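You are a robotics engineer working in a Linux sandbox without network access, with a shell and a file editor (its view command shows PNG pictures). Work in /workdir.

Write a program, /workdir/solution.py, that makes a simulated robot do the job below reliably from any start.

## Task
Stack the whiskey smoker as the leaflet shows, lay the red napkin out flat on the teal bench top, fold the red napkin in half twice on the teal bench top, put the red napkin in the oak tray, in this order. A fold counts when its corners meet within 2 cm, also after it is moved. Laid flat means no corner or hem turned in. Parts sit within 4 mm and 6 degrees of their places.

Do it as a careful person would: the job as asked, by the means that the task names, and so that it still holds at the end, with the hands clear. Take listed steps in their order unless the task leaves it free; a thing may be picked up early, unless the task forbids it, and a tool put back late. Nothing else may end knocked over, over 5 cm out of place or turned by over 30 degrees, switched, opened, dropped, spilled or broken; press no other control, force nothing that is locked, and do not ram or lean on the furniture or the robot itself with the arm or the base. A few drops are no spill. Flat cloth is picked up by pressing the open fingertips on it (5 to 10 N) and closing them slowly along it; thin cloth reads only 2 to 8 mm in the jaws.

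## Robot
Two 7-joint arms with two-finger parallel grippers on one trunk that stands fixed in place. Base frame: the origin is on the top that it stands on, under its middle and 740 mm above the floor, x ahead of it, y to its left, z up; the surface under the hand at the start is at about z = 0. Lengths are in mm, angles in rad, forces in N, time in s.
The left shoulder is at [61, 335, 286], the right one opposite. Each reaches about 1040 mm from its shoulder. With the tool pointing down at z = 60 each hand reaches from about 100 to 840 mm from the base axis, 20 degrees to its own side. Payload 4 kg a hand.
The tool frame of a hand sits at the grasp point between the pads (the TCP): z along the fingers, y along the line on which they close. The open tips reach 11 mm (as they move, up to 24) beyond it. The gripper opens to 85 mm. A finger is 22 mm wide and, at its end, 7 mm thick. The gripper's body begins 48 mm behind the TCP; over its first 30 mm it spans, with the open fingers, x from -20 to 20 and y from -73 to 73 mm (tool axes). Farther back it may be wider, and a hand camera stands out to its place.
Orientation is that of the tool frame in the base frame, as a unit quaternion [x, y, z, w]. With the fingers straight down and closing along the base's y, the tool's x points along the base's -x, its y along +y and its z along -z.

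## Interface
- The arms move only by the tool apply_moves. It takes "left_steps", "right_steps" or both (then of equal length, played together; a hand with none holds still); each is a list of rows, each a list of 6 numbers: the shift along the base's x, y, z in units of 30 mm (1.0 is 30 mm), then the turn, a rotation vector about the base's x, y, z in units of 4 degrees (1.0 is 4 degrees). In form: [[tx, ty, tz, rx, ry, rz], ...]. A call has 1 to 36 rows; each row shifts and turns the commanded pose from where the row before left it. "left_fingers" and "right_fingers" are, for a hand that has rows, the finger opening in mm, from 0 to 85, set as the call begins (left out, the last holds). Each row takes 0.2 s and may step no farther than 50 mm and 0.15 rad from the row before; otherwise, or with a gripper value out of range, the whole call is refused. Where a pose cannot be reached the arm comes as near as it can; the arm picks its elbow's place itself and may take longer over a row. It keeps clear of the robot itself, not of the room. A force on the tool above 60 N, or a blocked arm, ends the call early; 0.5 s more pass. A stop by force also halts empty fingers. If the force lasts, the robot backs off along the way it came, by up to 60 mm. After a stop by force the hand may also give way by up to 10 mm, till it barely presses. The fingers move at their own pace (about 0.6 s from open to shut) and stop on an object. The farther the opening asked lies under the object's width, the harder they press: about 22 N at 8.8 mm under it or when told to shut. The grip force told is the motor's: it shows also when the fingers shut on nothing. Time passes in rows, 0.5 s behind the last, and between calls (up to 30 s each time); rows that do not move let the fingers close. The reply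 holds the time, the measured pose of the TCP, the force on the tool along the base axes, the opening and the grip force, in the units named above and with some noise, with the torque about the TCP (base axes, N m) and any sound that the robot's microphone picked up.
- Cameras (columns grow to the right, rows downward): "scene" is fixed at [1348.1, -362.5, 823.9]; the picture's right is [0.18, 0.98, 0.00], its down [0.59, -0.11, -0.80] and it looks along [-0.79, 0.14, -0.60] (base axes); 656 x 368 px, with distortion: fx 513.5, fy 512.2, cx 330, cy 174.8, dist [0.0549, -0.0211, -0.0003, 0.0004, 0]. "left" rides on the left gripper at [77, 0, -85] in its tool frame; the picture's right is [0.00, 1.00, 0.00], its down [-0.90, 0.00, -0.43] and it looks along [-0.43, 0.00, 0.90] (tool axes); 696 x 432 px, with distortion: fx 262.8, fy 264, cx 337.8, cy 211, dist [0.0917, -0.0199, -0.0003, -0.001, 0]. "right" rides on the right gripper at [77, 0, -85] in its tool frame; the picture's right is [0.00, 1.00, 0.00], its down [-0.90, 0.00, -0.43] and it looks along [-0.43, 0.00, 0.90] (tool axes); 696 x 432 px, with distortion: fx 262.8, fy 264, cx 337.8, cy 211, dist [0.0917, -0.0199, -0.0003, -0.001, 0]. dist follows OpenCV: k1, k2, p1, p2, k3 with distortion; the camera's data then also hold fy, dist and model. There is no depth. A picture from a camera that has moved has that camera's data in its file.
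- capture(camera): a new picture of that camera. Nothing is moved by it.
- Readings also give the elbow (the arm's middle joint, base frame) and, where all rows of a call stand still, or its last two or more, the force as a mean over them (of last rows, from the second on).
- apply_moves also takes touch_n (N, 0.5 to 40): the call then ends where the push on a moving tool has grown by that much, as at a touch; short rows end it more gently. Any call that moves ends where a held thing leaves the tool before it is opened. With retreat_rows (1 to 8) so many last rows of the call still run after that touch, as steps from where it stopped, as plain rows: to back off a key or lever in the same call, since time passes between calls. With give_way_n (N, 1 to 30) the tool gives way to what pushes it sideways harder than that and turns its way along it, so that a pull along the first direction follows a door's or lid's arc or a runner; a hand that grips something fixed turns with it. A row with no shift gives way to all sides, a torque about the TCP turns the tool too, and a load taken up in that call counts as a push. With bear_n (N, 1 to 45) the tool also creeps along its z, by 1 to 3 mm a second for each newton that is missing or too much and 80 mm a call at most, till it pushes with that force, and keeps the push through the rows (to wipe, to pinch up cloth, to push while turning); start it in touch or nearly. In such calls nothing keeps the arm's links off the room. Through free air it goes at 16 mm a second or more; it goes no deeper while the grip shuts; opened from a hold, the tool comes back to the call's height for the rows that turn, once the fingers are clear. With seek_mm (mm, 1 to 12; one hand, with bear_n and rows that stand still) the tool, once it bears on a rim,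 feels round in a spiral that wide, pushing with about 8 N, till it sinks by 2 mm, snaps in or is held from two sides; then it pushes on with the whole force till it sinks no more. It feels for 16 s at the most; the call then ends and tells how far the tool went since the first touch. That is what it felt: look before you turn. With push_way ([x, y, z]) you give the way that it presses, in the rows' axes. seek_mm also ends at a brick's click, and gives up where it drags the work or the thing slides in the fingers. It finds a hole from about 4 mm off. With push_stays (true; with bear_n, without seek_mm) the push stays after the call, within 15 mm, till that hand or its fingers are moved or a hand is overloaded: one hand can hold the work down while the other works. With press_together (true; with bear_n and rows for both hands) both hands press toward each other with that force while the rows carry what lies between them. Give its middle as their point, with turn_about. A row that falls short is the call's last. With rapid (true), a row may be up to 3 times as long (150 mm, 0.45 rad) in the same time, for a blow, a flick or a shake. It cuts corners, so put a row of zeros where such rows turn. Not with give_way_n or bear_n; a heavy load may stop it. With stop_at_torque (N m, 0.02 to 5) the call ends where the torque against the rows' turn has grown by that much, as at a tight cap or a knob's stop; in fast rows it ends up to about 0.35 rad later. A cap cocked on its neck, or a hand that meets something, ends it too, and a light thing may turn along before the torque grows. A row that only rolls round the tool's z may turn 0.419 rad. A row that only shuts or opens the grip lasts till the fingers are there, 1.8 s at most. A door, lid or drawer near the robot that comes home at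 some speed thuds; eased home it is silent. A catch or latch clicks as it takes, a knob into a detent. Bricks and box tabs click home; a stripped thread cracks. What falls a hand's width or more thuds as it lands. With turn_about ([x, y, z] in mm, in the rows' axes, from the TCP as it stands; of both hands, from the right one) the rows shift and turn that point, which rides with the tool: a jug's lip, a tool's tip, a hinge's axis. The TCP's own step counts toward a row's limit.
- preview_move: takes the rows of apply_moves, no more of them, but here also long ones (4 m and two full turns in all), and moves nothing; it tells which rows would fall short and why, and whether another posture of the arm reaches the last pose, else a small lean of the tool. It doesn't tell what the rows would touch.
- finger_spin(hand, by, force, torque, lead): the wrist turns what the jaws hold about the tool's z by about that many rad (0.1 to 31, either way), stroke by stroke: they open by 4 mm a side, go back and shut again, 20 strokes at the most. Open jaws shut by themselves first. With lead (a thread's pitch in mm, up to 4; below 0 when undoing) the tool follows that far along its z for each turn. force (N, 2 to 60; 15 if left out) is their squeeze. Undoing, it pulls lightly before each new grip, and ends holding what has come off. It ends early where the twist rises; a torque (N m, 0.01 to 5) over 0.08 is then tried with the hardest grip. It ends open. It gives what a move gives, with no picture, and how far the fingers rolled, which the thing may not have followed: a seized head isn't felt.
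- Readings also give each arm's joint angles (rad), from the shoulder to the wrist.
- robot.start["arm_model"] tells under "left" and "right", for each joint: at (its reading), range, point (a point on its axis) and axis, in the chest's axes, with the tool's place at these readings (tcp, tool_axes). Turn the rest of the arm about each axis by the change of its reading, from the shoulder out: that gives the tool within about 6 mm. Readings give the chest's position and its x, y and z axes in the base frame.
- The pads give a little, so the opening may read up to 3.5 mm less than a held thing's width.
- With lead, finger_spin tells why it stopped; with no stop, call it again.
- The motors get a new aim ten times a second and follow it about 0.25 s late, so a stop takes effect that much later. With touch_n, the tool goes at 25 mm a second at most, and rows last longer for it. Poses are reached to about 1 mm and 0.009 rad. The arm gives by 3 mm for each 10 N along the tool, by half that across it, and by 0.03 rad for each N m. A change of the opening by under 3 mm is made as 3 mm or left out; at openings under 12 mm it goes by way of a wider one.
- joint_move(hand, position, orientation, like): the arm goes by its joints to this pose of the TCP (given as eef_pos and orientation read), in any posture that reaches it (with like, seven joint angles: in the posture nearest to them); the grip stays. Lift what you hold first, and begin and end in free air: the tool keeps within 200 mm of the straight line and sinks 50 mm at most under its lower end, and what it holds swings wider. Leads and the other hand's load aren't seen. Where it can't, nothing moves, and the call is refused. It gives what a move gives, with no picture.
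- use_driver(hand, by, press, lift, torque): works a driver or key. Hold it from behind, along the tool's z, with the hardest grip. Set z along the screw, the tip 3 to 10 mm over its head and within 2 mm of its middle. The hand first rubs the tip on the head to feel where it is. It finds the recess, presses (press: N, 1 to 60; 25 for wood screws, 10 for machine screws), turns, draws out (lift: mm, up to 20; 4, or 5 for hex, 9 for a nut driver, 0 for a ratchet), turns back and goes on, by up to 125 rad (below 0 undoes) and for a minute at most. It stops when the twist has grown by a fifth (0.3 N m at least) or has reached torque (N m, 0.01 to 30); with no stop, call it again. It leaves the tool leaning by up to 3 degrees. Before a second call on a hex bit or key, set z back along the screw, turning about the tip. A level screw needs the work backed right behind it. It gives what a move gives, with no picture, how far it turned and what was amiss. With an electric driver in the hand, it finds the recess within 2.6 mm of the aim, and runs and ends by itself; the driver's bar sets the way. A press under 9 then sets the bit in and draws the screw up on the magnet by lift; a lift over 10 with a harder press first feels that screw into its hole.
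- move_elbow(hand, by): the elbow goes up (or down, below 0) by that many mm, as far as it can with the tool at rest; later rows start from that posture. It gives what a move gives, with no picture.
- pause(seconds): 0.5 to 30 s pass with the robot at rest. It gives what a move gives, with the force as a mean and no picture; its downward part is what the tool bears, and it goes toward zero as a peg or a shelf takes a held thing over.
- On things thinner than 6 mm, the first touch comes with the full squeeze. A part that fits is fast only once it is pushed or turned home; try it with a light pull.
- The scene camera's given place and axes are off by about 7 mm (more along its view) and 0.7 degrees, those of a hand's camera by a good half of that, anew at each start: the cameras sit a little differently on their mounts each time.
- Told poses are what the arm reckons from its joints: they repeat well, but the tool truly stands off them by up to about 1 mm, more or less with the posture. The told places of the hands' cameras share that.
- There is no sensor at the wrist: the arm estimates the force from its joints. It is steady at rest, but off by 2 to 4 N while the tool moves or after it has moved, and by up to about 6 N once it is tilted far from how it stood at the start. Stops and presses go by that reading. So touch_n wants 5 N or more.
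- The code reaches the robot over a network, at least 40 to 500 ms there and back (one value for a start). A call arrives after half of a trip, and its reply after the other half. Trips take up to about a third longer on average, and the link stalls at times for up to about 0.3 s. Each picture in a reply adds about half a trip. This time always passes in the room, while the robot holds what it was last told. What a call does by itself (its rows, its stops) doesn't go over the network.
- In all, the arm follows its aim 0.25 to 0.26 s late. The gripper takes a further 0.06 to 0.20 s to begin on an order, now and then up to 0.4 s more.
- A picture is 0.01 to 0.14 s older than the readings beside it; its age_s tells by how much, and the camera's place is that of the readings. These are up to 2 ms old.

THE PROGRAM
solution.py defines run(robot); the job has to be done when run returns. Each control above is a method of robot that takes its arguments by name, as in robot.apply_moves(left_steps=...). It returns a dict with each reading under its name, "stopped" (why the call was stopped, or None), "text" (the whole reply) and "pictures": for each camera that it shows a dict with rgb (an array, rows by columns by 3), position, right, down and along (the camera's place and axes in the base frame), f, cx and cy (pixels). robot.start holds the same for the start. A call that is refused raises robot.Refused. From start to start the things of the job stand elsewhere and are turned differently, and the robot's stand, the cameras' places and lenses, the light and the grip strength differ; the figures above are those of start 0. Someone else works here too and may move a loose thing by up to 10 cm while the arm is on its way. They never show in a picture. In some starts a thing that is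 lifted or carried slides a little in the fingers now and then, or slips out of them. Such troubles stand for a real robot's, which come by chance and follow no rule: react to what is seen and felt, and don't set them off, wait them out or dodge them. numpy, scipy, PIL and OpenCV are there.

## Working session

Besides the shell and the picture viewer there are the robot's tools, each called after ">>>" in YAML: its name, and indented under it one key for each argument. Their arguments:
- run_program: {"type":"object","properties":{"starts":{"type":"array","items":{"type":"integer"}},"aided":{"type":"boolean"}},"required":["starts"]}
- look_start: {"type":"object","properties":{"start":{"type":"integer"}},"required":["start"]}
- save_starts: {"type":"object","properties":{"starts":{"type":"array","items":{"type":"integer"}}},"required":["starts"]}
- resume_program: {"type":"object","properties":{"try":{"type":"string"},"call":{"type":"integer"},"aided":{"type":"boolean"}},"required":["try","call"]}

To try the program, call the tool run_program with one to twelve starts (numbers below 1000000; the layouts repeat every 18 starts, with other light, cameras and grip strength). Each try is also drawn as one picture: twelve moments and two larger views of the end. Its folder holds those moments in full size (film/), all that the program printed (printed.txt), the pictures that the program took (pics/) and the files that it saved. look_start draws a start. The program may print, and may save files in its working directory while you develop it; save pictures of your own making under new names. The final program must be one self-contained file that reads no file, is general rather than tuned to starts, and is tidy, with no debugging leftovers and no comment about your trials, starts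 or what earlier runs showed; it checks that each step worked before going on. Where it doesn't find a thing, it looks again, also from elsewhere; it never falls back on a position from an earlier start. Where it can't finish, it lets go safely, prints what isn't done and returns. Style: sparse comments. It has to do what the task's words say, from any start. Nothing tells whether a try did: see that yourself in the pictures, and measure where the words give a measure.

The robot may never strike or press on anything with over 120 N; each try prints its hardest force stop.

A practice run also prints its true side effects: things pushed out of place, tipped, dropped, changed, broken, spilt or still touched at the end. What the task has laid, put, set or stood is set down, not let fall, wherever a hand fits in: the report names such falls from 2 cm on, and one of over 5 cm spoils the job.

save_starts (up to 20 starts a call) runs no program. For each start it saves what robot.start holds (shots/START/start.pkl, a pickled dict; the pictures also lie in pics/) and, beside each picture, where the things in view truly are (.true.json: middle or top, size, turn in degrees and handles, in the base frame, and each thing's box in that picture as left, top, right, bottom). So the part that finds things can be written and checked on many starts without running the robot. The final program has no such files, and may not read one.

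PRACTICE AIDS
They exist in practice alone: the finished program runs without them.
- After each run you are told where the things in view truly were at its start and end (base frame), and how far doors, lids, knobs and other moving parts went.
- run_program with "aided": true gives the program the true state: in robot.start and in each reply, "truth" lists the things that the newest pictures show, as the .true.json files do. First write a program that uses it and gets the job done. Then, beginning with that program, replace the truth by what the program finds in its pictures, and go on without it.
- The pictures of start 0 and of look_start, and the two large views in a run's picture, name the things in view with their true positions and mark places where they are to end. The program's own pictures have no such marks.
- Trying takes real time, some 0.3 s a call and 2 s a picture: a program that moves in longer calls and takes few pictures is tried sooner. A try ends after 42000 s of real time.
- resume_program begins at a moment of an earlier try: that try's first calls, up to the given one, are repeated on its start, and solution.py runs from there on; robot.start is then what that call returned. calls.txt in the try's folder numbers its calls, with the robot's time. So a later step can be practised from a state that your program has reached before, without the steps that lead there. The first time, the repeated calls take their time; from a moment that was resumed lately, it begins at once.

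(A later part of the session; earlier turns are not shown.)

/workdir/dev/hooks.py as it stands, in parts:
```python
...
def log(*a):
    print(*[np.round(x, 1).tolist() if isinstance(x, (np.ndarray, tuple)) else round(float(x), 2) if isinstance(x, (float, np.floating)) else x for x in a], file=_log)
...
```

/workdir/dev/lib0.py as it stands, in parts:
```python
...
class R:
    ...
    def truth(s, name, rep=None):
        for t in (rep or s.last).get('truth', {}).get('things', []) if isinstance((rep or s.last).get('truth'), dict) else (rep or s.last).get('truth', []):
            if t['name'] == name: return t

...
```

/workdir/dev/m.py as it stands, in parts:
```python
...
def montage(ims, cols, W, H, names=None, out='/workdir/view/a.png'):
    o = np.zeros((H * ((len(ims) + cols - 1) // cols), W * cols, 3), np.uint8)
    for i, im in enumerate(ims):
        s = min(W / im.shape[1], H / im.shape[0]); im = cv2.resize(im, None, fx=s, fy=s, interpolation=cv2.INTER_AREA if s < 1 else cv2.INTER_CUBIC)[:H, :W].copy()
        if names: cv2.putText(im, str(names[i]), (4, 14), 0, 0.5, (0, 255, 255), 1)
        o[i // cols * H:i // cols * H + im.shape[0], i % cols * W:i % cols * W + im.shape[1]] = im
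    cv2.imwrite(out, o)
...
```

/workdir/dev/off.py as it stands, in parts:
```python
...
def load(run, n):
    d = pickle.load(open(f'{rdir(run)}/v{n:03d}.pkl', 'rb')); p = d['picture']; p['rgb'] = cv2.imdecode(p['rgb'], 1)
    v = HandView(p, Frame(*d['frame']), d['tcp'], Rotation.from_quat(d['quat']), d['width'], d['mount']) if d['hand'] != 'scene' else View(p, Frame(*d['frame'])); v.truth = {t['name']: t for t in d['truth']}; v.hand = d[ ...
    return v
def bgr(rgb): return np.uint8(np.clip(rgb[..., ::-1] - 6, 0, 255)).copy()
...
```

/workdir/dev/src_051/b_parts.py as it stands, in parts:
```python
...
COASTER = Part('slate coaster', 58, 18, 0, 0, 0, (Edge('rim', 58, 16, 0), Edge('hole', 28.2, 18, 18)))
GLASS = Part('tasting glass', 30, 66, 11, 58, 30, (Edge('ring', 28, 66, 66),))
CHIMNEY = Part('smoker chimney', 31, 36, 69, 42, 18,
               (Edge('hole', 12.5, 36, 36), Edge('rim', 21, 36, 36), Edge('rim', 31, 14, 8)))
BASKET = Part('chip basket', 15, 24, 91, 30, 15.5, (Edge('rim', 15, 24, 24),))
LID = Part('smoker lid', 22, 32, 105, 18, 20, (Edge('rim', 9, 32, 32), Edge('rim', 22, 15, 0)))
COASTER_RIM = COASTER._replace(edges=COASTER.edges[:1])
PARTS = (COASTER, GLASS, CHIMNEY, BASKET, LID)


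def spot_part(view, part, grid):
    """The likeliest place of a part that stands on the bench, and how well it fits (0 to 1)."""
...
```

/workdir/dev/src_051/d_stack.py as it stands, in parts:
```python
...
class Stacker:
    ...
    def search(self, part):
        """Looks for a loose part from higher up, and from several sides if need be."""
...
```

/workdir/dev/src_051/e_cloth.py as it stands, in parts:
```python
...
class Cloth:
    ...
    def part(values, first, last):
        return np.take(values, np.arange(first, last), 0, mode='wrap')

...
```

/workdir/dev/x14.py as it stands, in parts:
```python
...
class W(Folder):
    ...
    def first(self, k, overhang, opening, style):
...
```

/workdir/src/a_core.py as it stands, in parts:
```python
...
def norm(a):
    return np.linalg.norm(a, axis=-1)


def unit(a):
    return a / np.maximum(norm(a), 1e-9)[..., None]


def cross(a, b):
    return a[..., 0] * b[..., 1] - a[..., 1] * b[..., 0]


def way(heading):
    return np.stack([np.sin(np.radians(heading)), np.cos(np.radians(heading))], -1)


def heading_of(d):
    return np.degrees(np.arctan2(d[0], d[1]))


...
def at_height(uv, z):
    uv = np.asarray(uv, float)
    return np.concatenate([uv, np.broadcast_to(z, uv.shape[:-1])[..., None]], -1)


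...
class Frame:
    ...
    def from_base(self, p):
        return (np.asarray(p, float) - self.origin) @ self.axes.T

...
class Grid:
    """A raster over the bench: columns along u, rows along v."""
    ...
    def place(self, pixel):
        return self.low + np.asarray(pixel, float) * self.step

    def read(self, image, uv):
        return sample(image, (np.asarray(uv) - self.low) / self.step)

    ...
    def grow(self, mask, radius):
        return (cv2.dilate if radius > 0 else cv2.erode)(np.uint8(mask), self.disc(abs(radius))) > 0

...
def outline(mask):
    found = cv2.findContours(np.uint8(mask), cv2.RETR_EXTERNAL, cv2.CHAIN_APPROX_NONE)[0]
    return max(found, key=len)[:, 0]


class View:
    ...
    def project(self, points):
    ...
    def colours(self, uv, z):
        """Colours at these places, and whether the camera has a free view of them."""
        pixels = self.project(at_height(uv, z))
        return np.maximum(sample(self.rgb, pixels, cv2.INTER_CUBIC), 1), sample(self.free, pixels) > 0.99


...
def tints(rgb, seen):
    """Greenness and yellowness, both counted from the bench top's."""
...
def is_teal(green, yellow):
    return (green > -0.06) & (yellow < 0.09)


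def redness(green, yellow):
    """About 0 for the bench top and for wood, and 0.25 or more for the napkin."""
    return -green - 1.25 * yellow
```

View /workdir/runs/052_start94/film.png

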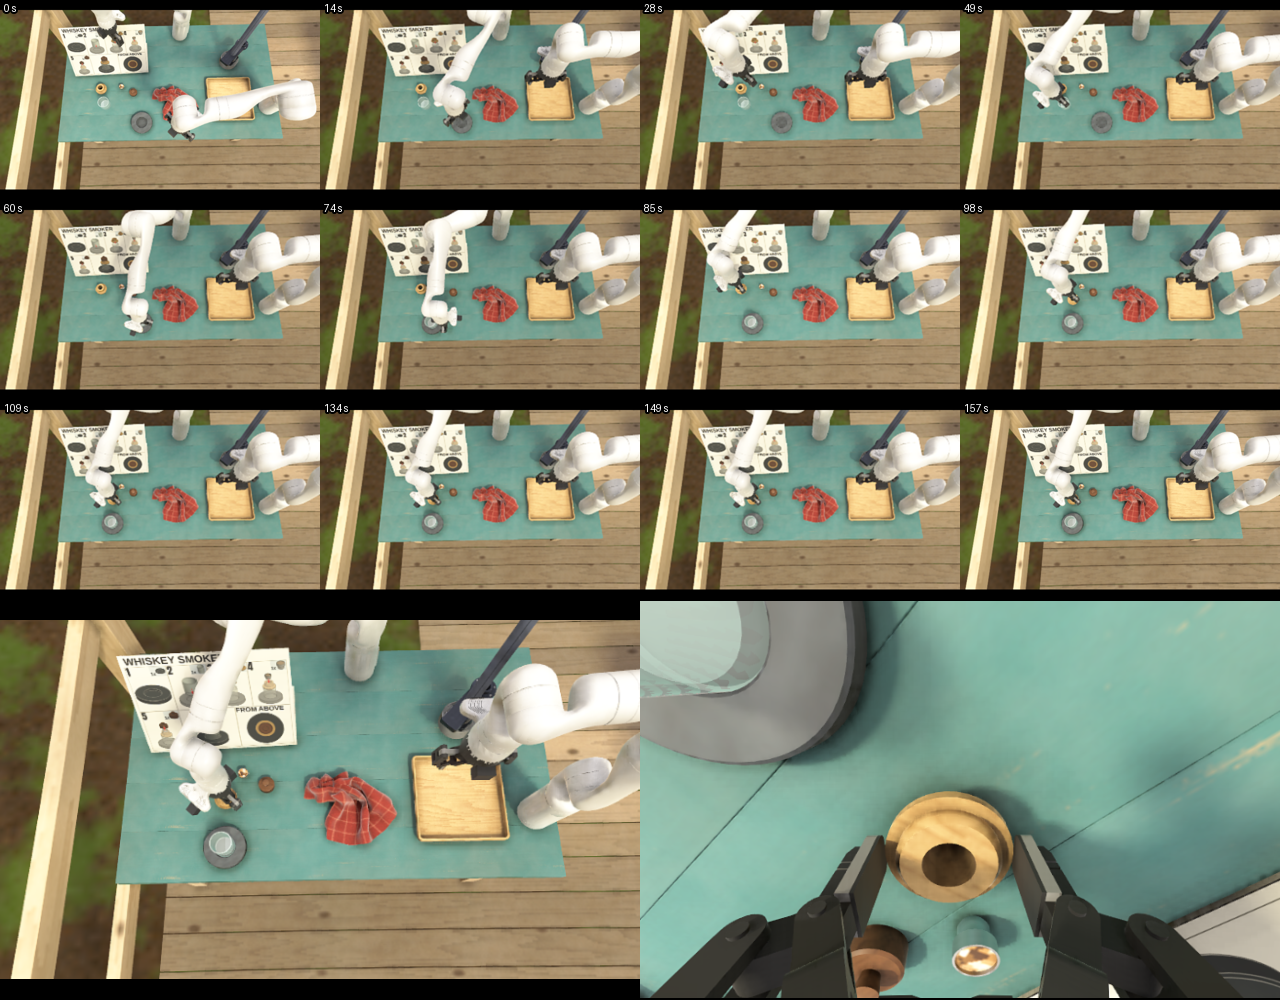

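```bash
cd /workdir && ls runs/052_start88 | head -20; ls runs | tail -15; wc runs/052_start88/log.txt; tail -5 runs/052_start88/log.txt; cat runs/052_start88/printed.txt | tail
```

```text
calls.txt
film
film.png
log.txt
pics
printed.txt
solution.py
v001.pkl
v002.pkl
v003.pkl
v004.pkl
v005.pkl
v006.pkl
v007.pkl
v008.pkl
v009.pkl
v010.pkl
v011.pkl
v012.pkl
v013.pkl
051_start84
051_start85
051_start86
052_start87
052_start88
052_start89
052_start90
052_start91
052_start92
052_start93
052_start94
052_start95
052_start96
052_start97
052_start98
 185 1446 7883 runs/052_start88/log.txt
    r = f(s, *a, **k)
  File "solution.py", line 781, in pick
    raise Failed(f'the {part.name} could not be picked up')
<run_path>.Failed: the smoker lid could not be picked up

"solution.py", line 781, in pick
    raise Failed(f'the {part.name} could not be picked up')
<run_path>.Failed: the smoker lid could not be picked up
```

View /workdir/runs/052_start88/film.png

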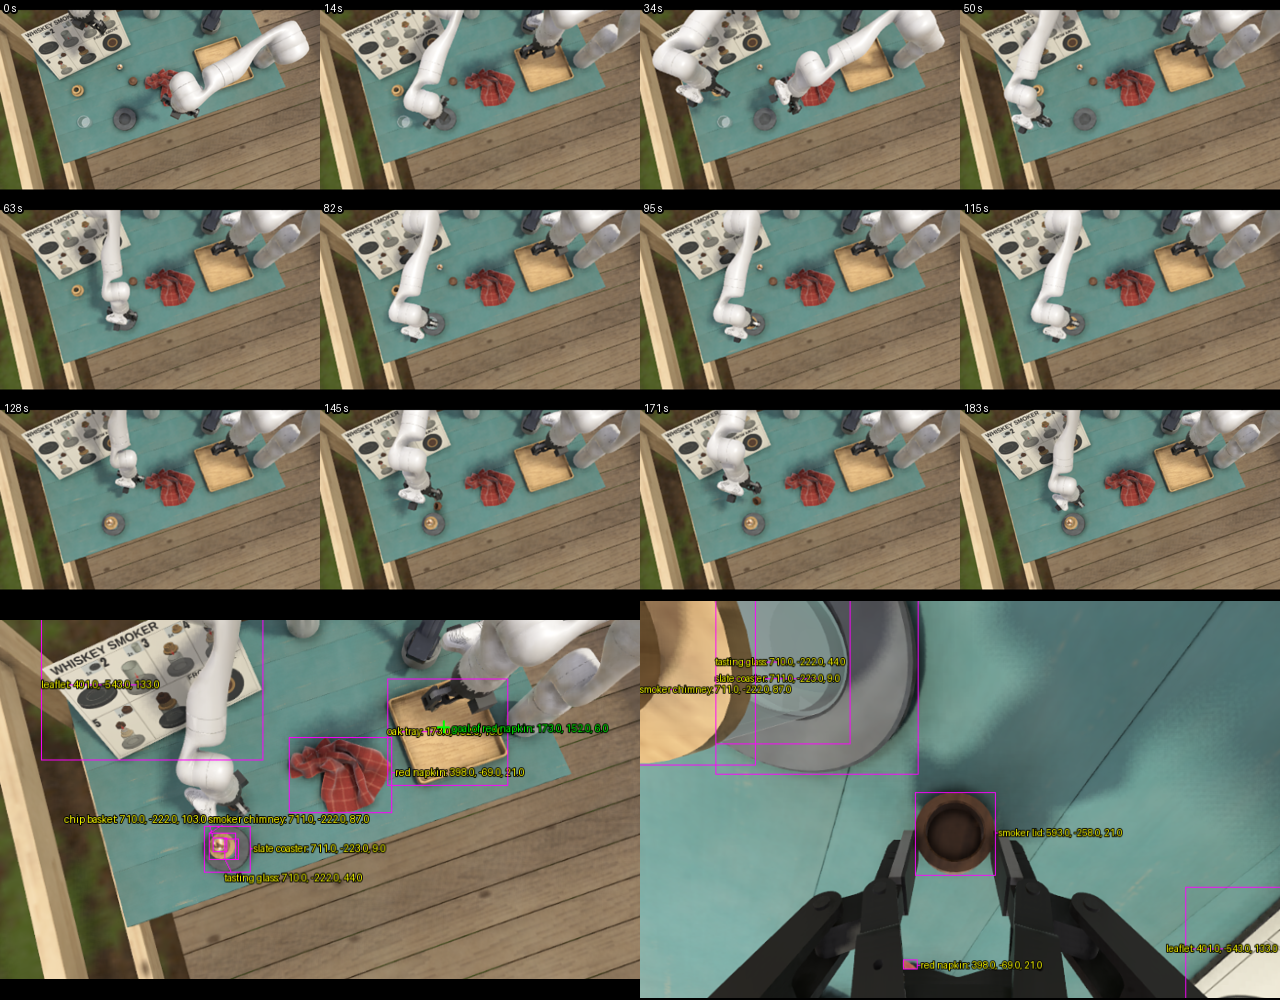

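```bash
cd /workdir && grep -n '' runs/052_start88/log.txt | sed -n '108,178p' | cut -c1-150; echo ======; grep -n '' runs/052_start94/log.txt | sed -n '58,120p' | cut -c1-150
```

```text
108:> measure_top 0.0
109: #75 t122 r(-327.5 80.1 189.9 h145 p0 r-0 s0) w52.5 g0 Fz1  
110:  look right v022 measure_top
111:< measure_top [-325.9, 81.1]
112:> pick
113: #77 t126 r(-160.5 -99.8 96.7 h148 p-0 r0 s0) w40.5 g0 Fz2  
114:  look right v023 sight
115: #79 t127 r(-163.5 -101.0 64.0 h149 p0 r0 s0) w40.5 g0 Fz1  
116: #80 t128 r(-163.3 -101.0 44.7 h148 p0 r0 s0) w40.5 g0 Fz1 {'touch_n': 9} 
117: #81 t129 r(-163.5 -99.9 45.0 h148 p0 r-0 s0) w40.5 g0 Fz1  
118: #82 t131 r(-163.6 -99.8 45.1 h148 p-0 r-0 s0) w17.2 g35 Fz1  
119:< pick 
120: #83 t133 r(-285.3 35.7 172.1 h145 p-0 r-0 s0) w6.8 g0 Fz2  in row 8 (right hand): the held thing left the tool; the comma
121:> search
122: #84 t135 r(-162.8 -101.2 300.2 h148 p8 r0 s0) w85.2 g0 Fz2  
123:  look right v024 search
124:> measure_top 0.0
125: #86 t139 r(-326.4 81.2 189.4 h145 p0 r0 s0) w85.2 g0 Fz1  
126:  look right v025 measure_top
127:< measure_top [-325.9, 81.0]
128:> pick
129: #88 t142 r(-282.3 4.3 96.7 h113 p-0 r-0 s0) w39.5 g0 Fz1  
130:  look right v026 sight
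131:> search
132: #90 t145 r(-277.9 -2.0 299.2 h143 p8 r0 s0) w85.2 g0 Fz2  
133:  look right v027 search
134: #92 t148 r(-278.3 -0.4 97.6 h98 p-0 r-0 s0) w39.5 g0 Fz2  
135:  look right v028 sight
136:> search
137: #94 t151 r(-276.6 -2.5 300.4 h144 p8 r-0 s0) w85.2 g0 Fz1  
138:  look right v029 search
139: #96 t154 r(-276.7 0.9 96.9 h99 p-0 r0 s0) w40.5 g0 Fz2  
140:  look right v030 sight
141: #98 t156 r(-277.2 -1.5 63.6 h99 p0 r0 s0) w40.5 g0 Fz1  
142: #99 t157 r(-276.6 -1.0 44.0 h99 p-0 r0 s0) w40.5 g0 Fz-0 {'touch_n': 9} 
143: #100 t158 r(-276.9 -0.8 45.3 h99 p0 r0 s0) w40.5 g0 Fz0  
144: #101 t160 r(-276.9 -0.8 45.3 h98 p0 r0 s0) w6.8 g0 Fz0  
145: #102 t161 r(-276.9 -0.8 45.2 h98 p0 r0 s0) w40.8 g0 Fz0  
146: #103 t163 r(-276.4 -1.0 97.1 h99 p0 r0 s0) w40.8 g0 Fz1  
147:  look right v031 sight
148:> search
149: #105 t166 r(-276.2 -2.4 299.8 h144 p8 r-0 s0) w84.8 g0 Fz2  
150:  look right v032 search
151: #107 t169 r(-273.3 -27.1 97.3 h112 p-0 r0 s0) w40.5 g0 Fz1  
152:  look right v033 sight
153:> search
154: #109 t171 r(-273.6 -28.5 300.0 h143 p8 r-0 s0) w85.2 g0 Fz2  
155:  look right v034 search
156: #111 t174 r(-273.6 -27.0 95.9 h112 p-0 r0 s0) w39.5 g0 Fz1  
157:  look right v035 sight
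158:> search
159: #113 t177 r(-274.1 -26.9 300.5 h142 p8 r-0 s0) w85.2 g0 Fz2  
160:  look right v036 search
161: #115 t180 r(-273.8 -25.6 97.0 h112 p-0 r-0 s0) w40.8 g0 Fz0  
162:  look right v037 sight
163: #117 t181 r(-268.4 -27.2 63.7 h112 p0 r0 s0) w40.5 g0 Fz0  
164: #118 t182 r(-268.9 -26.4 53.3 h112 p0 r0 s0) w42.5 g18 Fz2 {'touch_n': 9} in row 2 (right hand): the force on the tool changed by as muc
165:Traceback (most recent call last):
166:  File "solution.py", line 1596, in run
167:    _run(Counting(robot))
168:    ~~~~^^^^^^^^^^^^^^^^^
169:  File "solution.py", line 1505, in run
170:    Stacker(arms, bench).run(); save_setup(arms, bench); log('STACKED call', _count[0])
171:    ~~~~~~~~~~~~~~~~~~~~~~~~^^
172:  File "solution.py", line 873, in run
173:    self.add(part)
174:    ~~~~~~~~^^^^^^
175:  File "solution.py", line 1581, in g
176:    r = f(s, *a, **k)
177:  File "solution.py", line 847, in add
178:    held, offset = self.pick(part)
======
58: #45 t80 r(-333.7 96.7 151.0 h144 p0 r-0 s0) w50.2 g0 Fz2  
59:  look right v015 measure_top
60:< measure_top [-325.9, 96.8]
61:> add
62:> measure_top 0.0
63: #47 t82 r(-328.0 97.6 151.8 h145 p0 r0 s0) w50.2 g0 Fz-1  
64:  look right v016 measure_top
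65:< measure_top [-326.0, 97.0]
66:> pick
67: #49 t84 r(-398.7 -103.5 101.4 h128 p-0 r0 s0) w63.8 g0 Fz-0  
68:  look right v017 sight
69: #51 t85 r(-396.9 -101.4 67.2 h128 p-0 r0 s0) w63.8 g0 Fz0  
70: #52 t87 r(-397.0 -103.2 40.8 h127 p0 r-0 s0) w63.8 g0 Fz-0 {'touch_n': 9} 
71: #53 t88 r(-397.5 -102.7 40.4 h128 p0 r-0 s0) w63.8 g0 Fz-2  
72: #54 t89 r(-397.4 -102.9 40.4 h128 p0 r-0 s0) w41.0 g35 Fz-1  
73:< pick 
74: #55 t91 r(-384.7 -64.8 131.0 h131 p0 r0 s0) w30.0 g0 Fz-2  in row 5 (right hand): the held thing left the tool; the comma
75:> search
76: #56 t93 r(-386.8 -110.7 299.8 h128 p8 r-0 s0) w85.1 g0 Fz-1  
77:  look right v018 search
78:> measure_top 0.0
79: #58 t95 r(-326.8 97.3 151.8 h145 p0 r0 s0) w85.1 g0 Fz-2  
80:  look right v019 measure_top
81:< measure_top [-325.8, 96.9]
82:> pick
83: #60 t98 r(-324.0 -35.2 101.7 h138 p0 r0 s0) w63.8 g0 Fz-1  
84:  look right v020 sight
85:> search
86: #62 t100 r(-319.5 -39.5 299.8 h138 p8 r-0 s0) w85.1 g0 Fz1  
87:  look right v021 search
88: #64 t103 r(-325.7 -36.6 100.7 h137 p-0 r0 s0) w63.8 g0 Fz-1  
89:  look right v022 sight
90: #66 t104 r(-325.9 -36.4 68.3 h137 p-0 r0 s0) w63.8 g0 Fz-1  
91: #67 t105 r(-324.5 -36.0 39.8 h137 p0 r-0 s0) w63.8 g0 Fz1 {'touch_n': 9} 
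92: #68 t106 r(-325.3 -36.5 41.7 h138 p0 r0 s0) w63.8 g0 Fz1  
93: #69 t108 r(-325.2 -36.4 42.0 h138 p0 r0 s0) w61.9 g35 Fz2  
94: #70 t109 r(-325.0 -36.4 40.9 h138 p0 r0 s0) w64.2 g0 Fz2  
95: #71 t111 r(-324.9 -35.9 101.2 h138 p0 r-0 s0) w64.2 g0 Fz0  
96:  look right v023 sight
97:> search
98: #73 t113 r(-321.7 -40.7 300.5 h137 p8 r0 s0) w85.1 g0 Fz2  
99:  look right v024 search
100: #75 t117 r(-320.2 -39.6 379.2 h48 p8 r-0 s0) w85.1 g0 Fz-1  
101:  look right v025 search
102: #77 t123 r(-322.3 -41.3 379.5 h227 p8 r0 s0) w85.1 g0 Fz-0  
103:  look right v026 search
104: #79 t127 r(-326.4 -36.6 101.4 h137 p-0 r-0 s0) w64.2 g0 Fz-1  
105:  look right v027 sight
106: #81 t128 r(-325.8 -36.4 67.9 h137 p0 r0 s0) w64.2 g0 Fz0  
107: #82 t129 r(-325.6 -37.0 39.3 h137 p-0 r0 s0) w64.2 g0 Fz1 {'touch_n': 9} 
108: #83 t130 r(-326.0 -36.2 42.0 h137 p0 r0 s0) w64.2 g0 Fz-1  
109: #84 t131 r(-325.8 -36.1 40.4 h137 p0 r0 s0) w64.2 g0 Fz0  
110: #85 t133 r(-325.7 -35.9 41.1 h137 p0 r-0 s0) w61.9 g35 Fz2  
111: #86 t134 r(-325.6 -36.6 40.3 h137 p0 r-0 s0) w65.0 g0 Fz-0  
112: #87 t135 r(-325.6 -36.1 101.3 h137 p-0 r-0 s0) w65.0 g0 Fz0  
113:  look right v028 sight
114: #89 t136 r(-325.4 -36.2 68.2 h138 p0 r0 s0) w65.0 g0 Fz-1  
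115: #90 t138 r(-325.8 -37.3 40.2 h137 p0 r0 s0) w65.0 g0 Fz-1 {'touch_n': 9} 
116: #91 t139 r(-325.9 -36.2 40.2 h137 p-0 r-0 s0) w65.0 g0 Fz1  
117: #92 t140 r(-325.9 -36.2 40.4 h137 p-0 r-0 s0) w61.6 g35 Fz1  
118: #93 t141 r(-325.9 -36.2 40.3 h137 p-0 r-0 s0) w64.2 g0 Fz1  
119: #94 t143 r(-325.2 -36.1 101.9 h137 p0 r-0 s0) w65.0 g0 Fz0  
120:  look right v029 sight
```

```bash
cd /workdir && cat > dev/t33.py <<'P'
import glob,re,os
seen=set()
for d in sorted(glob.glob('/workdir/runs/0*')):
    if not os.path.exists(d+'/log.txt'): continue
    L=open(d+'/log.txt').read().split('\n')
    end=[i for i,l in enumerate(L) if 'STACKED' in l or l.startswith('> lay_flat')]
    end=end[0] if end else len(L)
    if not any(l.startswith('> pick') for l in L): continue
    w=None
    for i,l in enumerate(L[:end]):
        if l.startswith('< pick'): w=re.search(r't(\d+).*w([\d.]+)',L[i-1]).groups()
        if 'left the tool' in l and w: print(d.split('/')[-1], 'picked t,w', w, l[:62], 'STACKED' if end<len(L) else 'FAIL')
P
python3 dev/t33.py; cat dev/rw.py; python3 dev/rw.py 4 320 200 60 500 330 052_start88:24,26,28,30,31,33,35,37 052_start94:18,20,22,27
```

```text
040_start0 picked t,w ('67', '58.4')  #41 t69 r(-281.6 -6.6 99.5 h142 p-0 r0) w45.8 g0 Fz0  in row  STACKED
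040_start5 picked t,w ('84', '41.6')  #55 t86 r(-367.9 -26.5 133.1 h136 p6 r0) w30.4 g0 Fz1  in row STACKED
040_start5 picked t,w ('97', '41.6')  #66 t99 r(-399.7 -41.4 132.6 h133 p3 r0) w30.0 g0 Fz-1  in ro STACKED
042_start33 picked t,w ('61', '58.9')  #35 t63 r(-276.5 71.3 104.7 h148 p16 r0) w46.4 g0 Fz2  in row STACKED
042_start35 picked t,w ('62', '58.4')  #35 t64 r(-195.4 88.5 105.0 h155 p10 r1) w46.5 g0 Fz-1  in ro STACKED
047_start54 picked t,w ('88', '41.6')  #55 t89 r(-381.8 -97.3 130.8 h128 p0 r0 s0) w29.6 g0 Fz-0  in STACKED
047_start54 picked t,w ('104', '41.2')  #66 t106 r(-358.1 -1.5 131.0 h136 p-0 r0 s0) w30.0 g0 Fz0  in STACKED
049_start66 picked t,w ('50', '58.4')  #35 t52 r(-260.3 -1.3 83.1 h145 p12 r0 s0) w46.0 g0 Fz-0  in  STACKED
050_start71 picked t,w ('98', '40.8')  #55 t100 r(-376.2 20.6 131.0 h138 p0 r0 s0) w30.0 g0 Fz0  in  STACKED
050_start72 picked t,w ('110', '40.8')  #66 t112 r(-395.6 -38.3 129.9 h145 p-0 r0 s0) w30.1 g0 Fz-1   STACKED
052_start88 picked t,w ('131', '17.2')  #83 t133 r(-285.3 35.7 172.1 h145 p-0 r-0 s0) w6.8 g0 Fz2  in STACKED
052_start89 picked t,w ('74', '58.3')  #35 t76 r(-198.9 90.6 82.5 h154 p9 r0 s0) w45.9 g0 Fz-0  in r STACKED
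052_start90 picked t,w ('97', '41.6')  #56 t100 r(-344.2 37.8 130.2 h140 p-0 r0 s0) w30.0 g0 Fz1  in STACKED
052_start94 picked t,w ('89', '41.0')  #55 t91 r(-384.7 -64.8 131.0 h131 p0 r0 s0) w30.0 g0 Fz-2  in STACKED
052_start97 picked t,w ('56', '58.1')  #35 t58 r(-311.6 16.8 83.6 h142 p9 r0 s0) w45.9 g0 Fz0  in ro STACKED
"""rw.py cols w x0 y0 x1 y1 run:n,n : crops of raw hand pictures"""
from off import *
cols,size=int(sys.argv[1]),int(sys.argv[2]); x0,y0,x1,y1=map(int,sys.argv[3:7]); ims=[];names=[]
for spec in sys.argv[7:]:
    run,ns=spec.split(':')
    for n in ns.split(','):
        ims.append(bgr(load(run,int(n)).rgb)[y0:y1,x0:x1]); names.append(run[-2:]+' '+n)
montage(ims,cols,size,size*(y1-y0)//(x1-x0),names)
```

View /workdir/view/a.png

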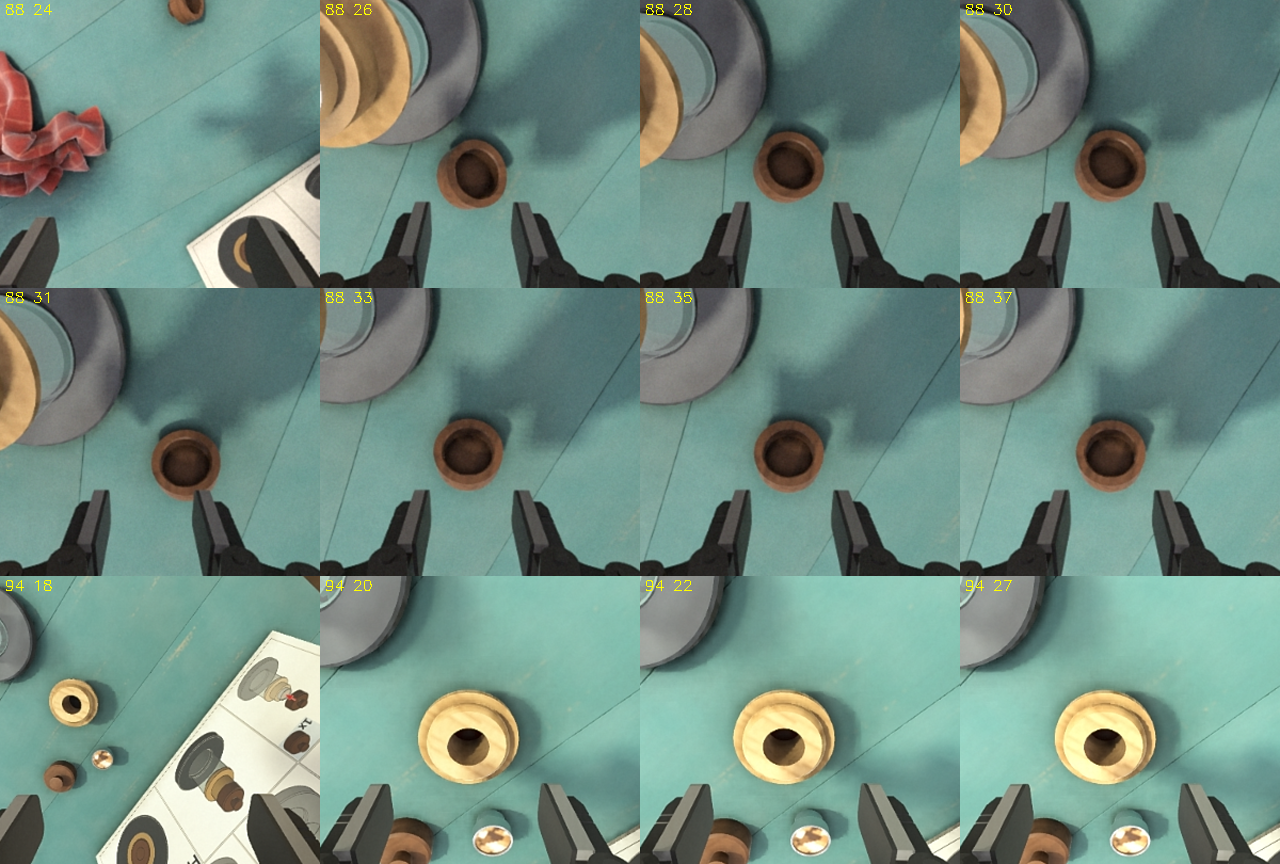

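```bash
cd /workdir && cp -r src dev/src_052 && grep -n 'look\|left the tool' runs/047_start54/log.txt | sed -n '17,50p' | cut -c1-60 | tr '\n' ';'; echo; grep -n 'look\|left the tool' runs/050_start71/log.txt | sed -n '17,40p' | cut -c1-60| tr '\n' ';'; cat >> src/b_parts.py <<'P'


def wood_outline(view, part, guess):
    """Points along the rays that graze a wooden part near guess."""
    grid = Grid(guess - 90, guess + 90, 0.5)
    rgb, seen = view.colours(grid.uv, 20)
    green, yellow = tints(cv2.GaussianBlur(rgb, (0, 0), 1.0), seen)
    red = redness(green, yellow)
    wood = seen & ~is_teal(green, yellow) & (yellow > 0.035) & (red < (0.09 if part is CHIMNEY else 0.3))
    labels, _ = ndimage.label(ndimage.binary_fill_holes(grid.grow(grid.grow(wood, -2), 2)))
    near = labels[(norm(grid.uv - guess) < part.radius + 8) & (labels > 0)]
    if len(near) < 1000:
        return np.zeros((0, 41, 3))
    points = grid.place(outline(labels == np.bincount(near).argmax())[::8])
    points = at_height(points[grid.read(grid.grow(seen, -2), points) > 0.99], 20)
    return points[:, None] + unit(points - view.eye)[:, None] * np.linspace(-50, 50, 41)[:, None]


def fit_pose(views, part, guess):
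    """The foot and the axis of a wooden part that lies anyhow, and the share of its outlines that agree."""
    rays = np.concatenate([wood_outline(view, part, guess) for view in views])
    if len(rays) < 60:
        return None, None, 0
    radii, bottoms, tops = np.array(PROFILES[part], float).T

    def misses(x):
        offsets = rays - x[:3]
        along = offsets @ unit(x[3:])
        aside = np.sqrt(np.maximum(np.square(offsets).sum(-1) - along ** 2, 0))
        along = along[..., None] + part.height / 2
        outside = np.maximum(aside[..., None] - radii, np.maximum(bottoms - along, along - tops))
        return np.r_[outside.min((1, 2)), norm(x[3:]) - 1]

    middle = np.r_[np.median(rays[:, 20, :2], 0), 20]
    axes = [(0, 0, 1), (0, 0, -1)] + [(*way(heading), z) for heading in range(0, 360, 60) for z in (0.5, -0.5)]
    fit = min((least_squares(misses, np.r_[middle, unit(np.array(axis))], loss='cauchy', x_scale=[20] * 3 + [1] * 3, max_nfev=25)
               for axis in axes), key=lambda fit: fit.cost)
    axis = unit(fit.x[3:])
    return fit.x[:3] - axis * part.height / 2, axis, np.mean(np.abs(fit.fun) < 1.5)
P
python3 - <<'P'
s=open('/workdir/src/b_parts.py').read()
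s=s.replace("PARTS = (COASTER, GLASS, CHIMNEY, BASKET, LID)\n","PARTS = (COASTER, GLASS, CHIMNEY, BASKET, LID)\n# The wooden parts as cylinders (radius, bottom, top), the widest first.\nPROFILES = {CHIMNEY: ((31, 8, 14), (25.5, 0, 8), (21, 14, 36)), LID: ((22, 0, 15), (9, 15, 32))}\n")
open('/workdir/src/b_parts.py','w').write(s)
P
python3 dev/rw.py 6 210 170 0 530 360 047_start54:20,21,22,23,24,25,26,27,28 050_start71:18,19,20,21,22,23,24,25,26
```

```text
68:  look right v017 pick;74: #55 t89 r(-381.8 -97.3 130.8 h128 p0 r0 s0) w29.6 g0 Fz-;77:  look right v018 search;80:  look right v019 measure_top;84:  look right v020 pick;90: #66 t106 r(-358.1 -1.5 131.0 h136 p-0 r0 s0) w30.0 g0 Fz;93:  look right v021 search;96:  look right v022 measure_top;100:  look right v023 pick;107:  look right v024 pick;114:  look right v025 pick;121:  look right v026 pick;128:  look right v027 pick;
68:  look right v017 sight;74: #55 t100 r(-376.2 20.6 131.0 h138 p0 r0 s0) w30.0 g0 Fz0;77:  look right v018 search;80:  look right v019 measure_top;84:  look right v020 sight;91:  look right v021 sight;94:  look right v022 search;96:  look right v023 search;98:  look right v024 search;101:  look right v025 search_stack;103:  look right v026 search_stack;Traceback (most recent call last):
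  File "/workdir/dev/rw.py", line 7, in <module>
    ims.append(bgr(load(run,int(n)).rgb)[y0:y1,x0:x1]); names.append(run[-2:]+' '+n)
                   ~~~~^^^^^^^^^^^^
  File "/workdir/dev/off.py", line 11, in load
    d = pickle.load(open(f'{rdir(run)}/v{n:03d}.pkl', 'rb')); p = d['picture']; p['rgb'] = cv2.imdecode(p['rgb'], 1)
                    ~~~~^^^^^^^^^^^^^^^^^^^^^^^^^^^^^^^^^^^
FileNotFoundError: [Errno 2] No such file or directory: '/workdir/runs/047_start54/v028.pkl'
```

View /workdir/view/a.png

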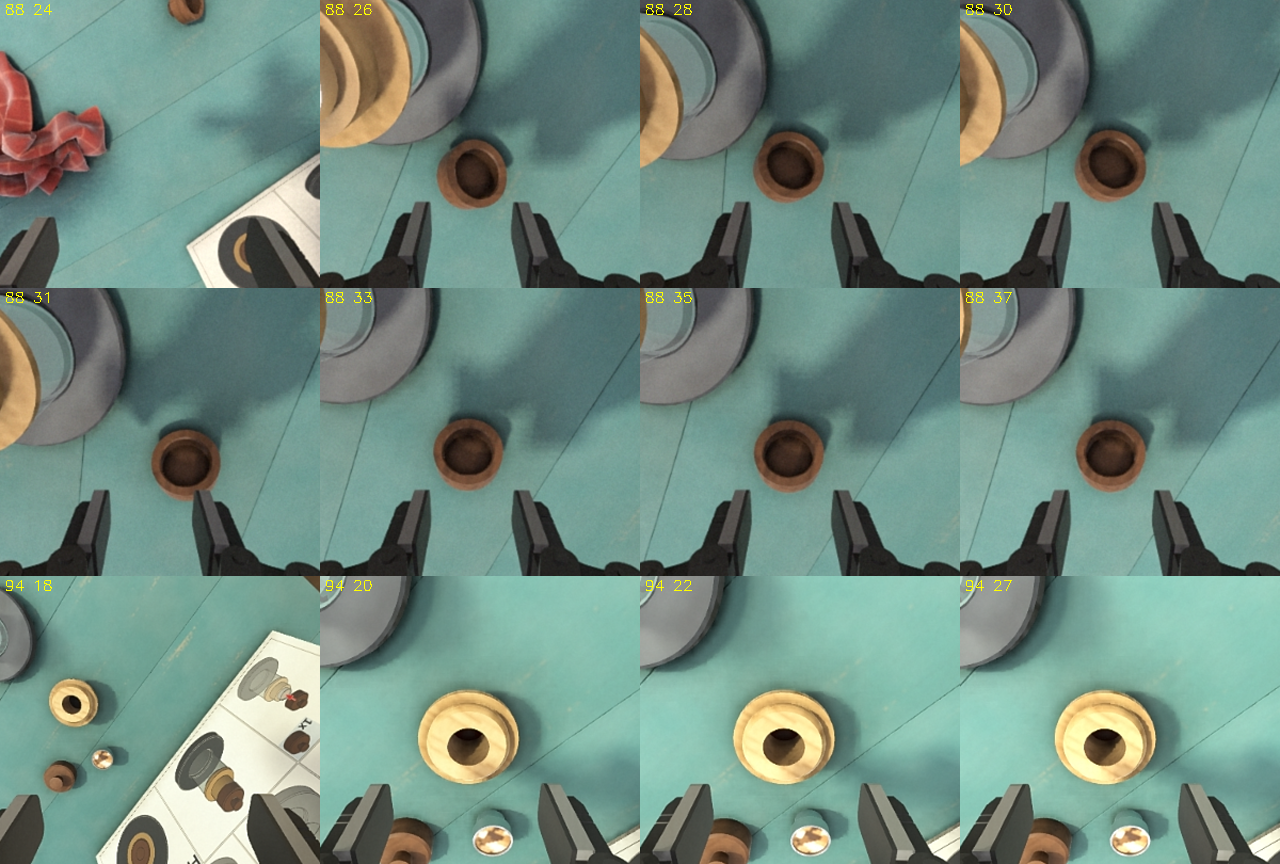

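```bash
cd /workdir/dev && cat > po.py <<'P'
"""po.py part run:n,n ... : pose fits drawn over the views"""
from off import *
def truth_of(vs, part):
    for v in vs[::-1]:
        if part.name in v.truth: return v.frame.from_base(v.truth[part.name]['middle'])
def overlay(v, part, foot, axis, guess):
    im = cv2.resize(bgr(v.rgb), None, fx=3, fy=3, interpolation=cv2.INTER_CUBIC); P = lambda p: np.int32(v.project(p) * 3 + 1)
    r = wood_outline(v, part, guess)
    if len(r):
        for p in P(r[:, 20]): cv2.circle(im, tuple(p.tolist()), 1, (0, 0, 255), -1)
    if foot is not None:
        e1 = unit(np.cross(axis, [0.3, 0.5, 0.81])); e2 = np.cross(axis, e1); w = way(np.arange(0, 360, 10))
        for R, b, t in PROFILES[part]:
            for h in (b, t): cv2.polylines(im, [P(foot + axis * h + R * (w[:, :1] * e1 + w[:, 1:] * e2))], True, (255, 255, 255), 1)
    c = P(np.r_[guess, 18]); n = int(3 * 263 * 55 / norm(v.eye - np.r_[guess, 18]))
    return cv2.getRectSubPix(im, (2 * n, 2 * n), tuple(map(float, np.clip(c, 0, 2000))))
if __name__ == '__main__':
    ims = []; names = []
    for spec in sys.argv[1:]:
        p, run, ns = spec.split(':'); part = dict(c=CHIMNEY, l=LID)[p]
        vs = [load(run, int(n)) for n in ns.split(',')]; t = truth_of(vs, part); t0 = time.time()
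        guess = t[:2] + (4, -3)
        foot, axis, share = fit_pose(vs, part, guess)
        print(spec, 'true', t.round(), *(['none'] if foot is None else ['mid', (foot + axis * part.height / 2).round(1), 'tilt %.0f az %.0f share %.2f %.1fs' % (np.degrees(np.arccos(axis[2])), heading_of(axis), share, time.time() - t0)]))
        for v, n in zip(vs, ns.split(',')): ims.append(overlay(v, part, foot, axis, guess)); names.append(run[-2:] + ' ' + n)
    montage(ims, 6, 210, 210, names)
P
python3 po.py c:052_start94:22,25,26 l:052_start88:28,29,30 l:052_start88:33,34,35 c:047_start54:21,22,23 c:050_start71:18,19,20 c:050_start71:22,23,24 c:052_start94:1,2,17 l:052_start88:21,22,23
```

```text
Traceback (most recent call last):
  File "/workdir/dev/po.py", line 21, in <module>
    vs = [load(run, int(n)) for n in ns.split(',')]; t = truth_of(vs, part); t0 = time.time()
                                                         ~~~~~~~~^^^^^^^^^^
  File "/workdir/dev/po.py", line 5, in truth_of
    if part.name in v.truth: return v.frame.from_base(v.truth[part.name]['middle'])
                                                      ~~~~~~~~~~~~~~~~~~^^^^^^^^^^
KeyError: 'middle'
```

View /workdir/view/a.png

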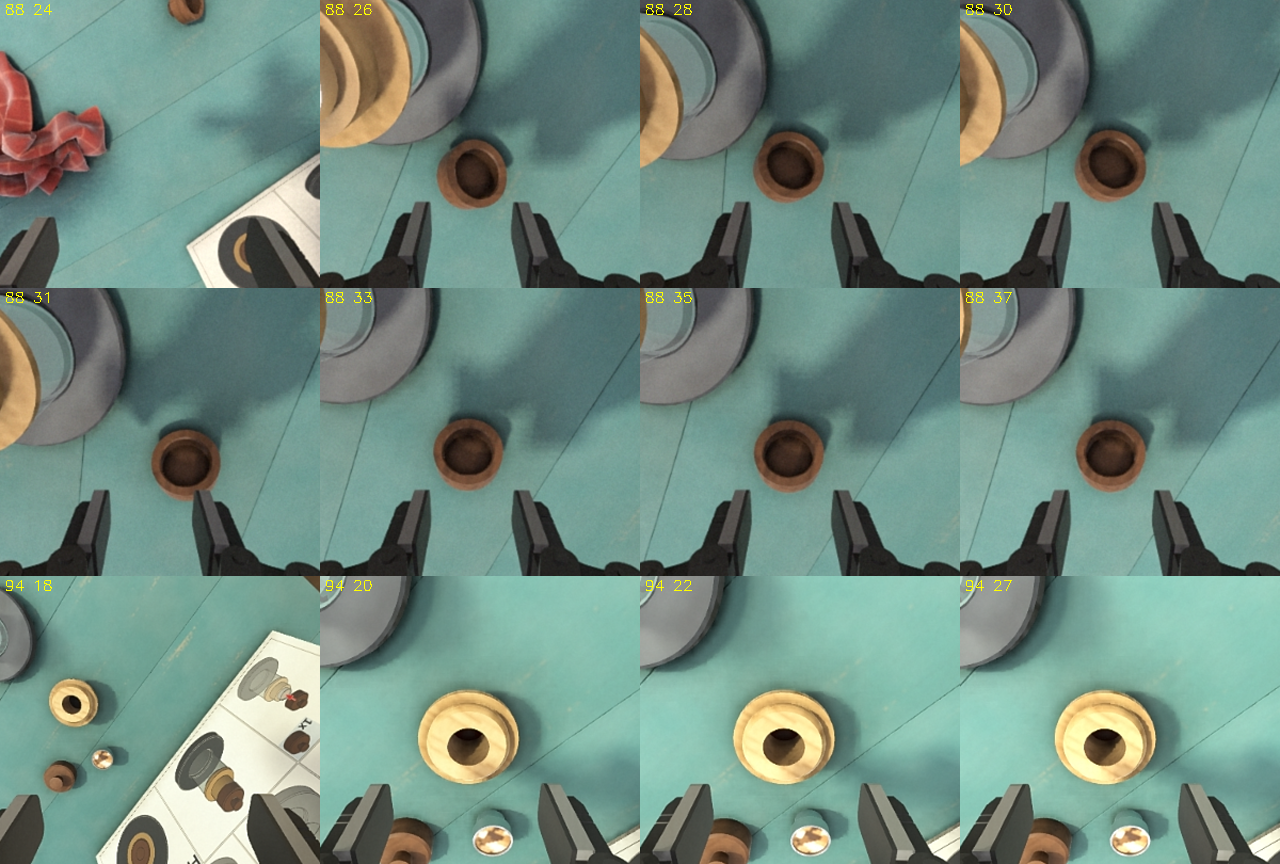

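```bash
cd /workdir/dev && python3 -c "
from off import *
print(load('052_start94',22).truth['smoker chimney'])"
```

```text
{'name': 'smoker chimney', 'centre': [628.0, -307.0, 18.0], 'size': [62.0, 62.0, 36.0], 'yaw': -121.0, 'tilt': 180, 'foot_top_z': [0.0, 36.0]}
```

```bash
cd /workdir/dev && sed -i "s/v.frame.from_base(v.truth\[part.name\]\['middle'\])/np.r_[v.frame.from_base(v.truth[part.name]['centre']), v.truth[part.name].get('tilt', 0)]/" po.py && python3 po.py c:052_start94:22,25,26 l:052_start88:28,29,30 l:052_start88:33,34,35 c:047_start54:21,22,23 c:050_start71:18,19,20 c:050_start71:22,23,24 c:052_start94:9,16,17 l:052_start88:21,22,23
```

```text
c:052_start94:22,25,26 true [-326.  -36.   18.  180.] mid [-326.4  -33.6   23.6] tilt 177 az 148 share 0.80 0.7s
l:052_start88:28,29,30 true [-274.    3.   18.  133.] mid [-273.5    3.4   18. ] tilt 134 az 71 share 0.89 0.5s
l:052_start88:33,34,35 true [-269.  -28.   18.  133.] mid [-278.6  -26.    31.3] tilt 29 az -104 share 0.95 0.5sTraceback (most recent call last):
  File "/workdir/dev/po.py", line 22, in <module>
    guess = t[:2] + (4, -3)
            ~^^^^
TypeError: 'NoneType' object is not subscriptable
```

```bash
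cd /workdir/dev && sed -i "s/^        guess = t/        t = np.array([-345., -10, 0, 0]) if t is None else t\n        guess = t/" po.py && python3 po.py c:052_start94:22,25,26 l:052_start88:28,29,30 l:052_start88:33,34,35 c:050_start71:18,19,20 c:050_start71:22,23,24 c:052_start94:9,16,17 l:052_start88:21,22,23
```

```text
c:052_start94:22,25,26 true [-326.  -36.   18.  180.] mid [-326.4  -33.6   23.6] tilt 177 az 148 share 0.80 0.7s
l:052_start88:28,29,30 true [-274.    3.   18.  133.] mid [-273.5    3.4   18. ] tilt 134 az 71 share 0.89 0.5s
l:052_start88:33,34,35 true [-269.  -28.   18.  133.] mid [-278.6  -26.    31.3] tilt 29 az -104 share 0.95 0.5s
c:050_start71:18,19,20 true [-314.  -17.   28.   43.] mid [-317.7  -18.    24.5] tilt 173 az -130 share 0.74 0.8s
c:050_start71:22,23,24 true [-308.  -22.   28.   36.] mid [-310.8  -23.5   20.4] tilt 177 az -135 share 0.42 0.8s
c:052_start94:9,16,17 true [-399. -104.   18.    0.] mid [-401.4  -96.    23.1] tilt 62 az -2 share 0.89 0.4s
l:052_start88:21,22,23 true [-162. -101.   16.    0.] mid [-170.   -96.5   20.8] tilt 51 az -85 share 0.94 0.4s
```

View /workdir/view/a.png

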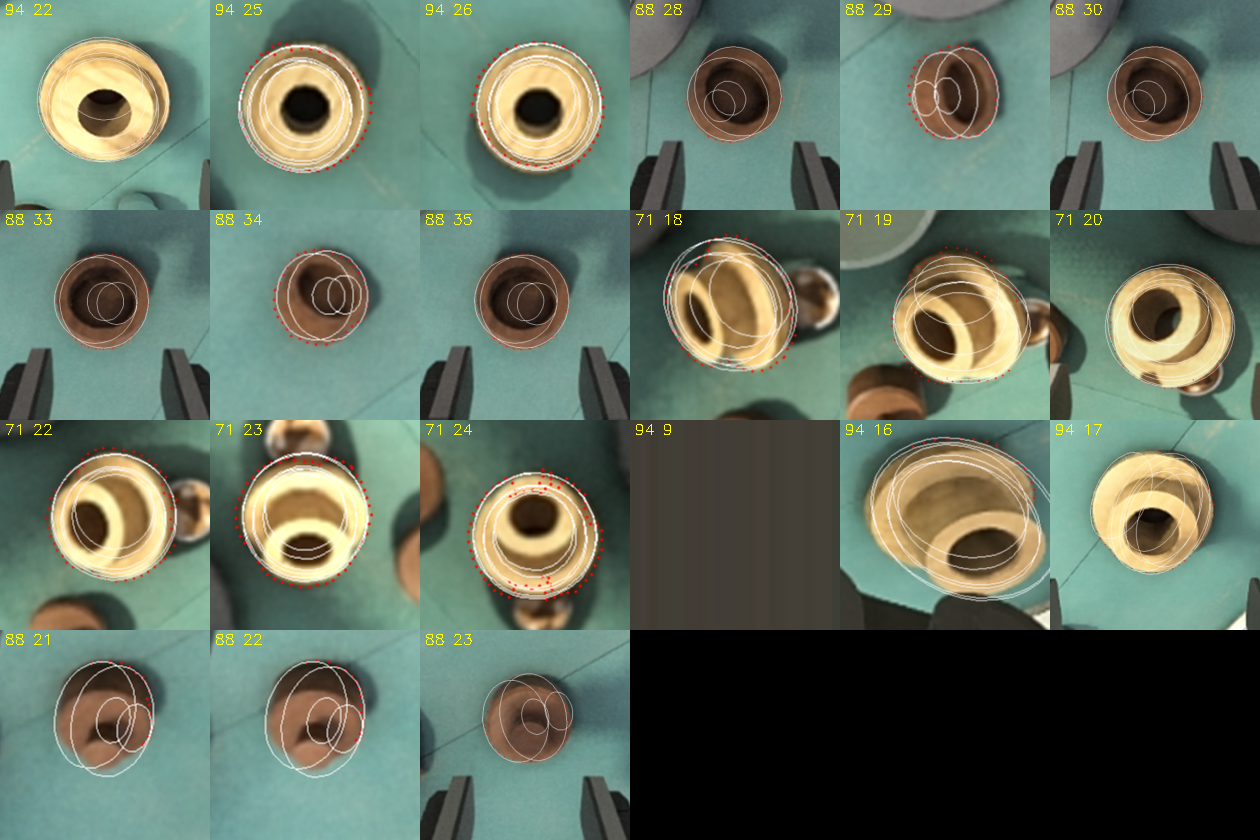

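```bash
cd /workdir/dev && cat > t34.py <<'P'
from off import *
R={p.name:[] for p in (CHIMNEY,LID,BASKET)}; R['nap']=[]
for d in sorted(glob.glob('/workdir/runs/05[012]_*'))[::2]:
    run=d.split('/')[-1]; L=open(d+'/log.txt').read().split('\n')
    ns=[int(l.split()[2][1:]) for l in L if l.endswith(' sight')]
    for n in ns:
        v=load(run,n)
        for p in (CHIMNEY,LID,BASKET):
            t=v.truth.get(p.name)
            if not t or t['centre'][2]>20: continue
            c=v.frame.from_base(t['centre'])[:2]
            if norm(c-v.frame.from_base(v.tcp)[:2])>25: continue
            g=Grid(c-90,c+90,1.0); rgb,seen=v.colours(g.uv,16); gr,ye=tints(rgb,seen); m=(norm(g.uv-c)<p.radius*0.85)&seen
            R[p.name].append(np.r_[np.percentile(redness(gr,ye)[m],[5,50,95]),np.percentile(ye[m],[5,50,95]),np.percentile(gr[m],[5,50,95])])
np.set_printoptions(precision=2,suppress=True,linewidth=150)
for k,r in R.items():
    if r: r=np.array(r); print(k,len(r)); print(r.min(0)); print(np.median(r,0)); print(r.max(0))
P
python3 t34.py
```

```text
smoker chimney 20
[-0.02  0.03  0.08  0.08  0.14  0.17 -0.33 -0.26 -0.25]
[ 0.01  0.05  0.09  0.11  0.16  0.2  -0.29 -0.25 -0.2 ]
[ 0.04  0.07  0.17  0.12  0.16  0.22 -0.27 -0.24 -0.14]
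smoker lid 18
[ 0.13  0.15  0.18  0.06  0.08  0.11 -0.32 -0.31 -0.29]
[ 0.14  0.16  0.19  0.08  0.1   0.12 -0.31 -0.29 -0.28]
[ 0.16  0.18  0.22  0.09  0.12  0.14 -0.3  -0.27 -0.23]
chip basket 18
[ 0.03  0.11  0.17 -0.03  0.06  0.15 -0.31 -0.28 -0.15]
[ 0.06  0.13  0.19 -0.03  0.08  0.16 -0.29 -0.24 -0.12]
[ 0.09  0.15  0.21 -0.01  0.1   0.17 -0.27 -0.21 -0.03]
```

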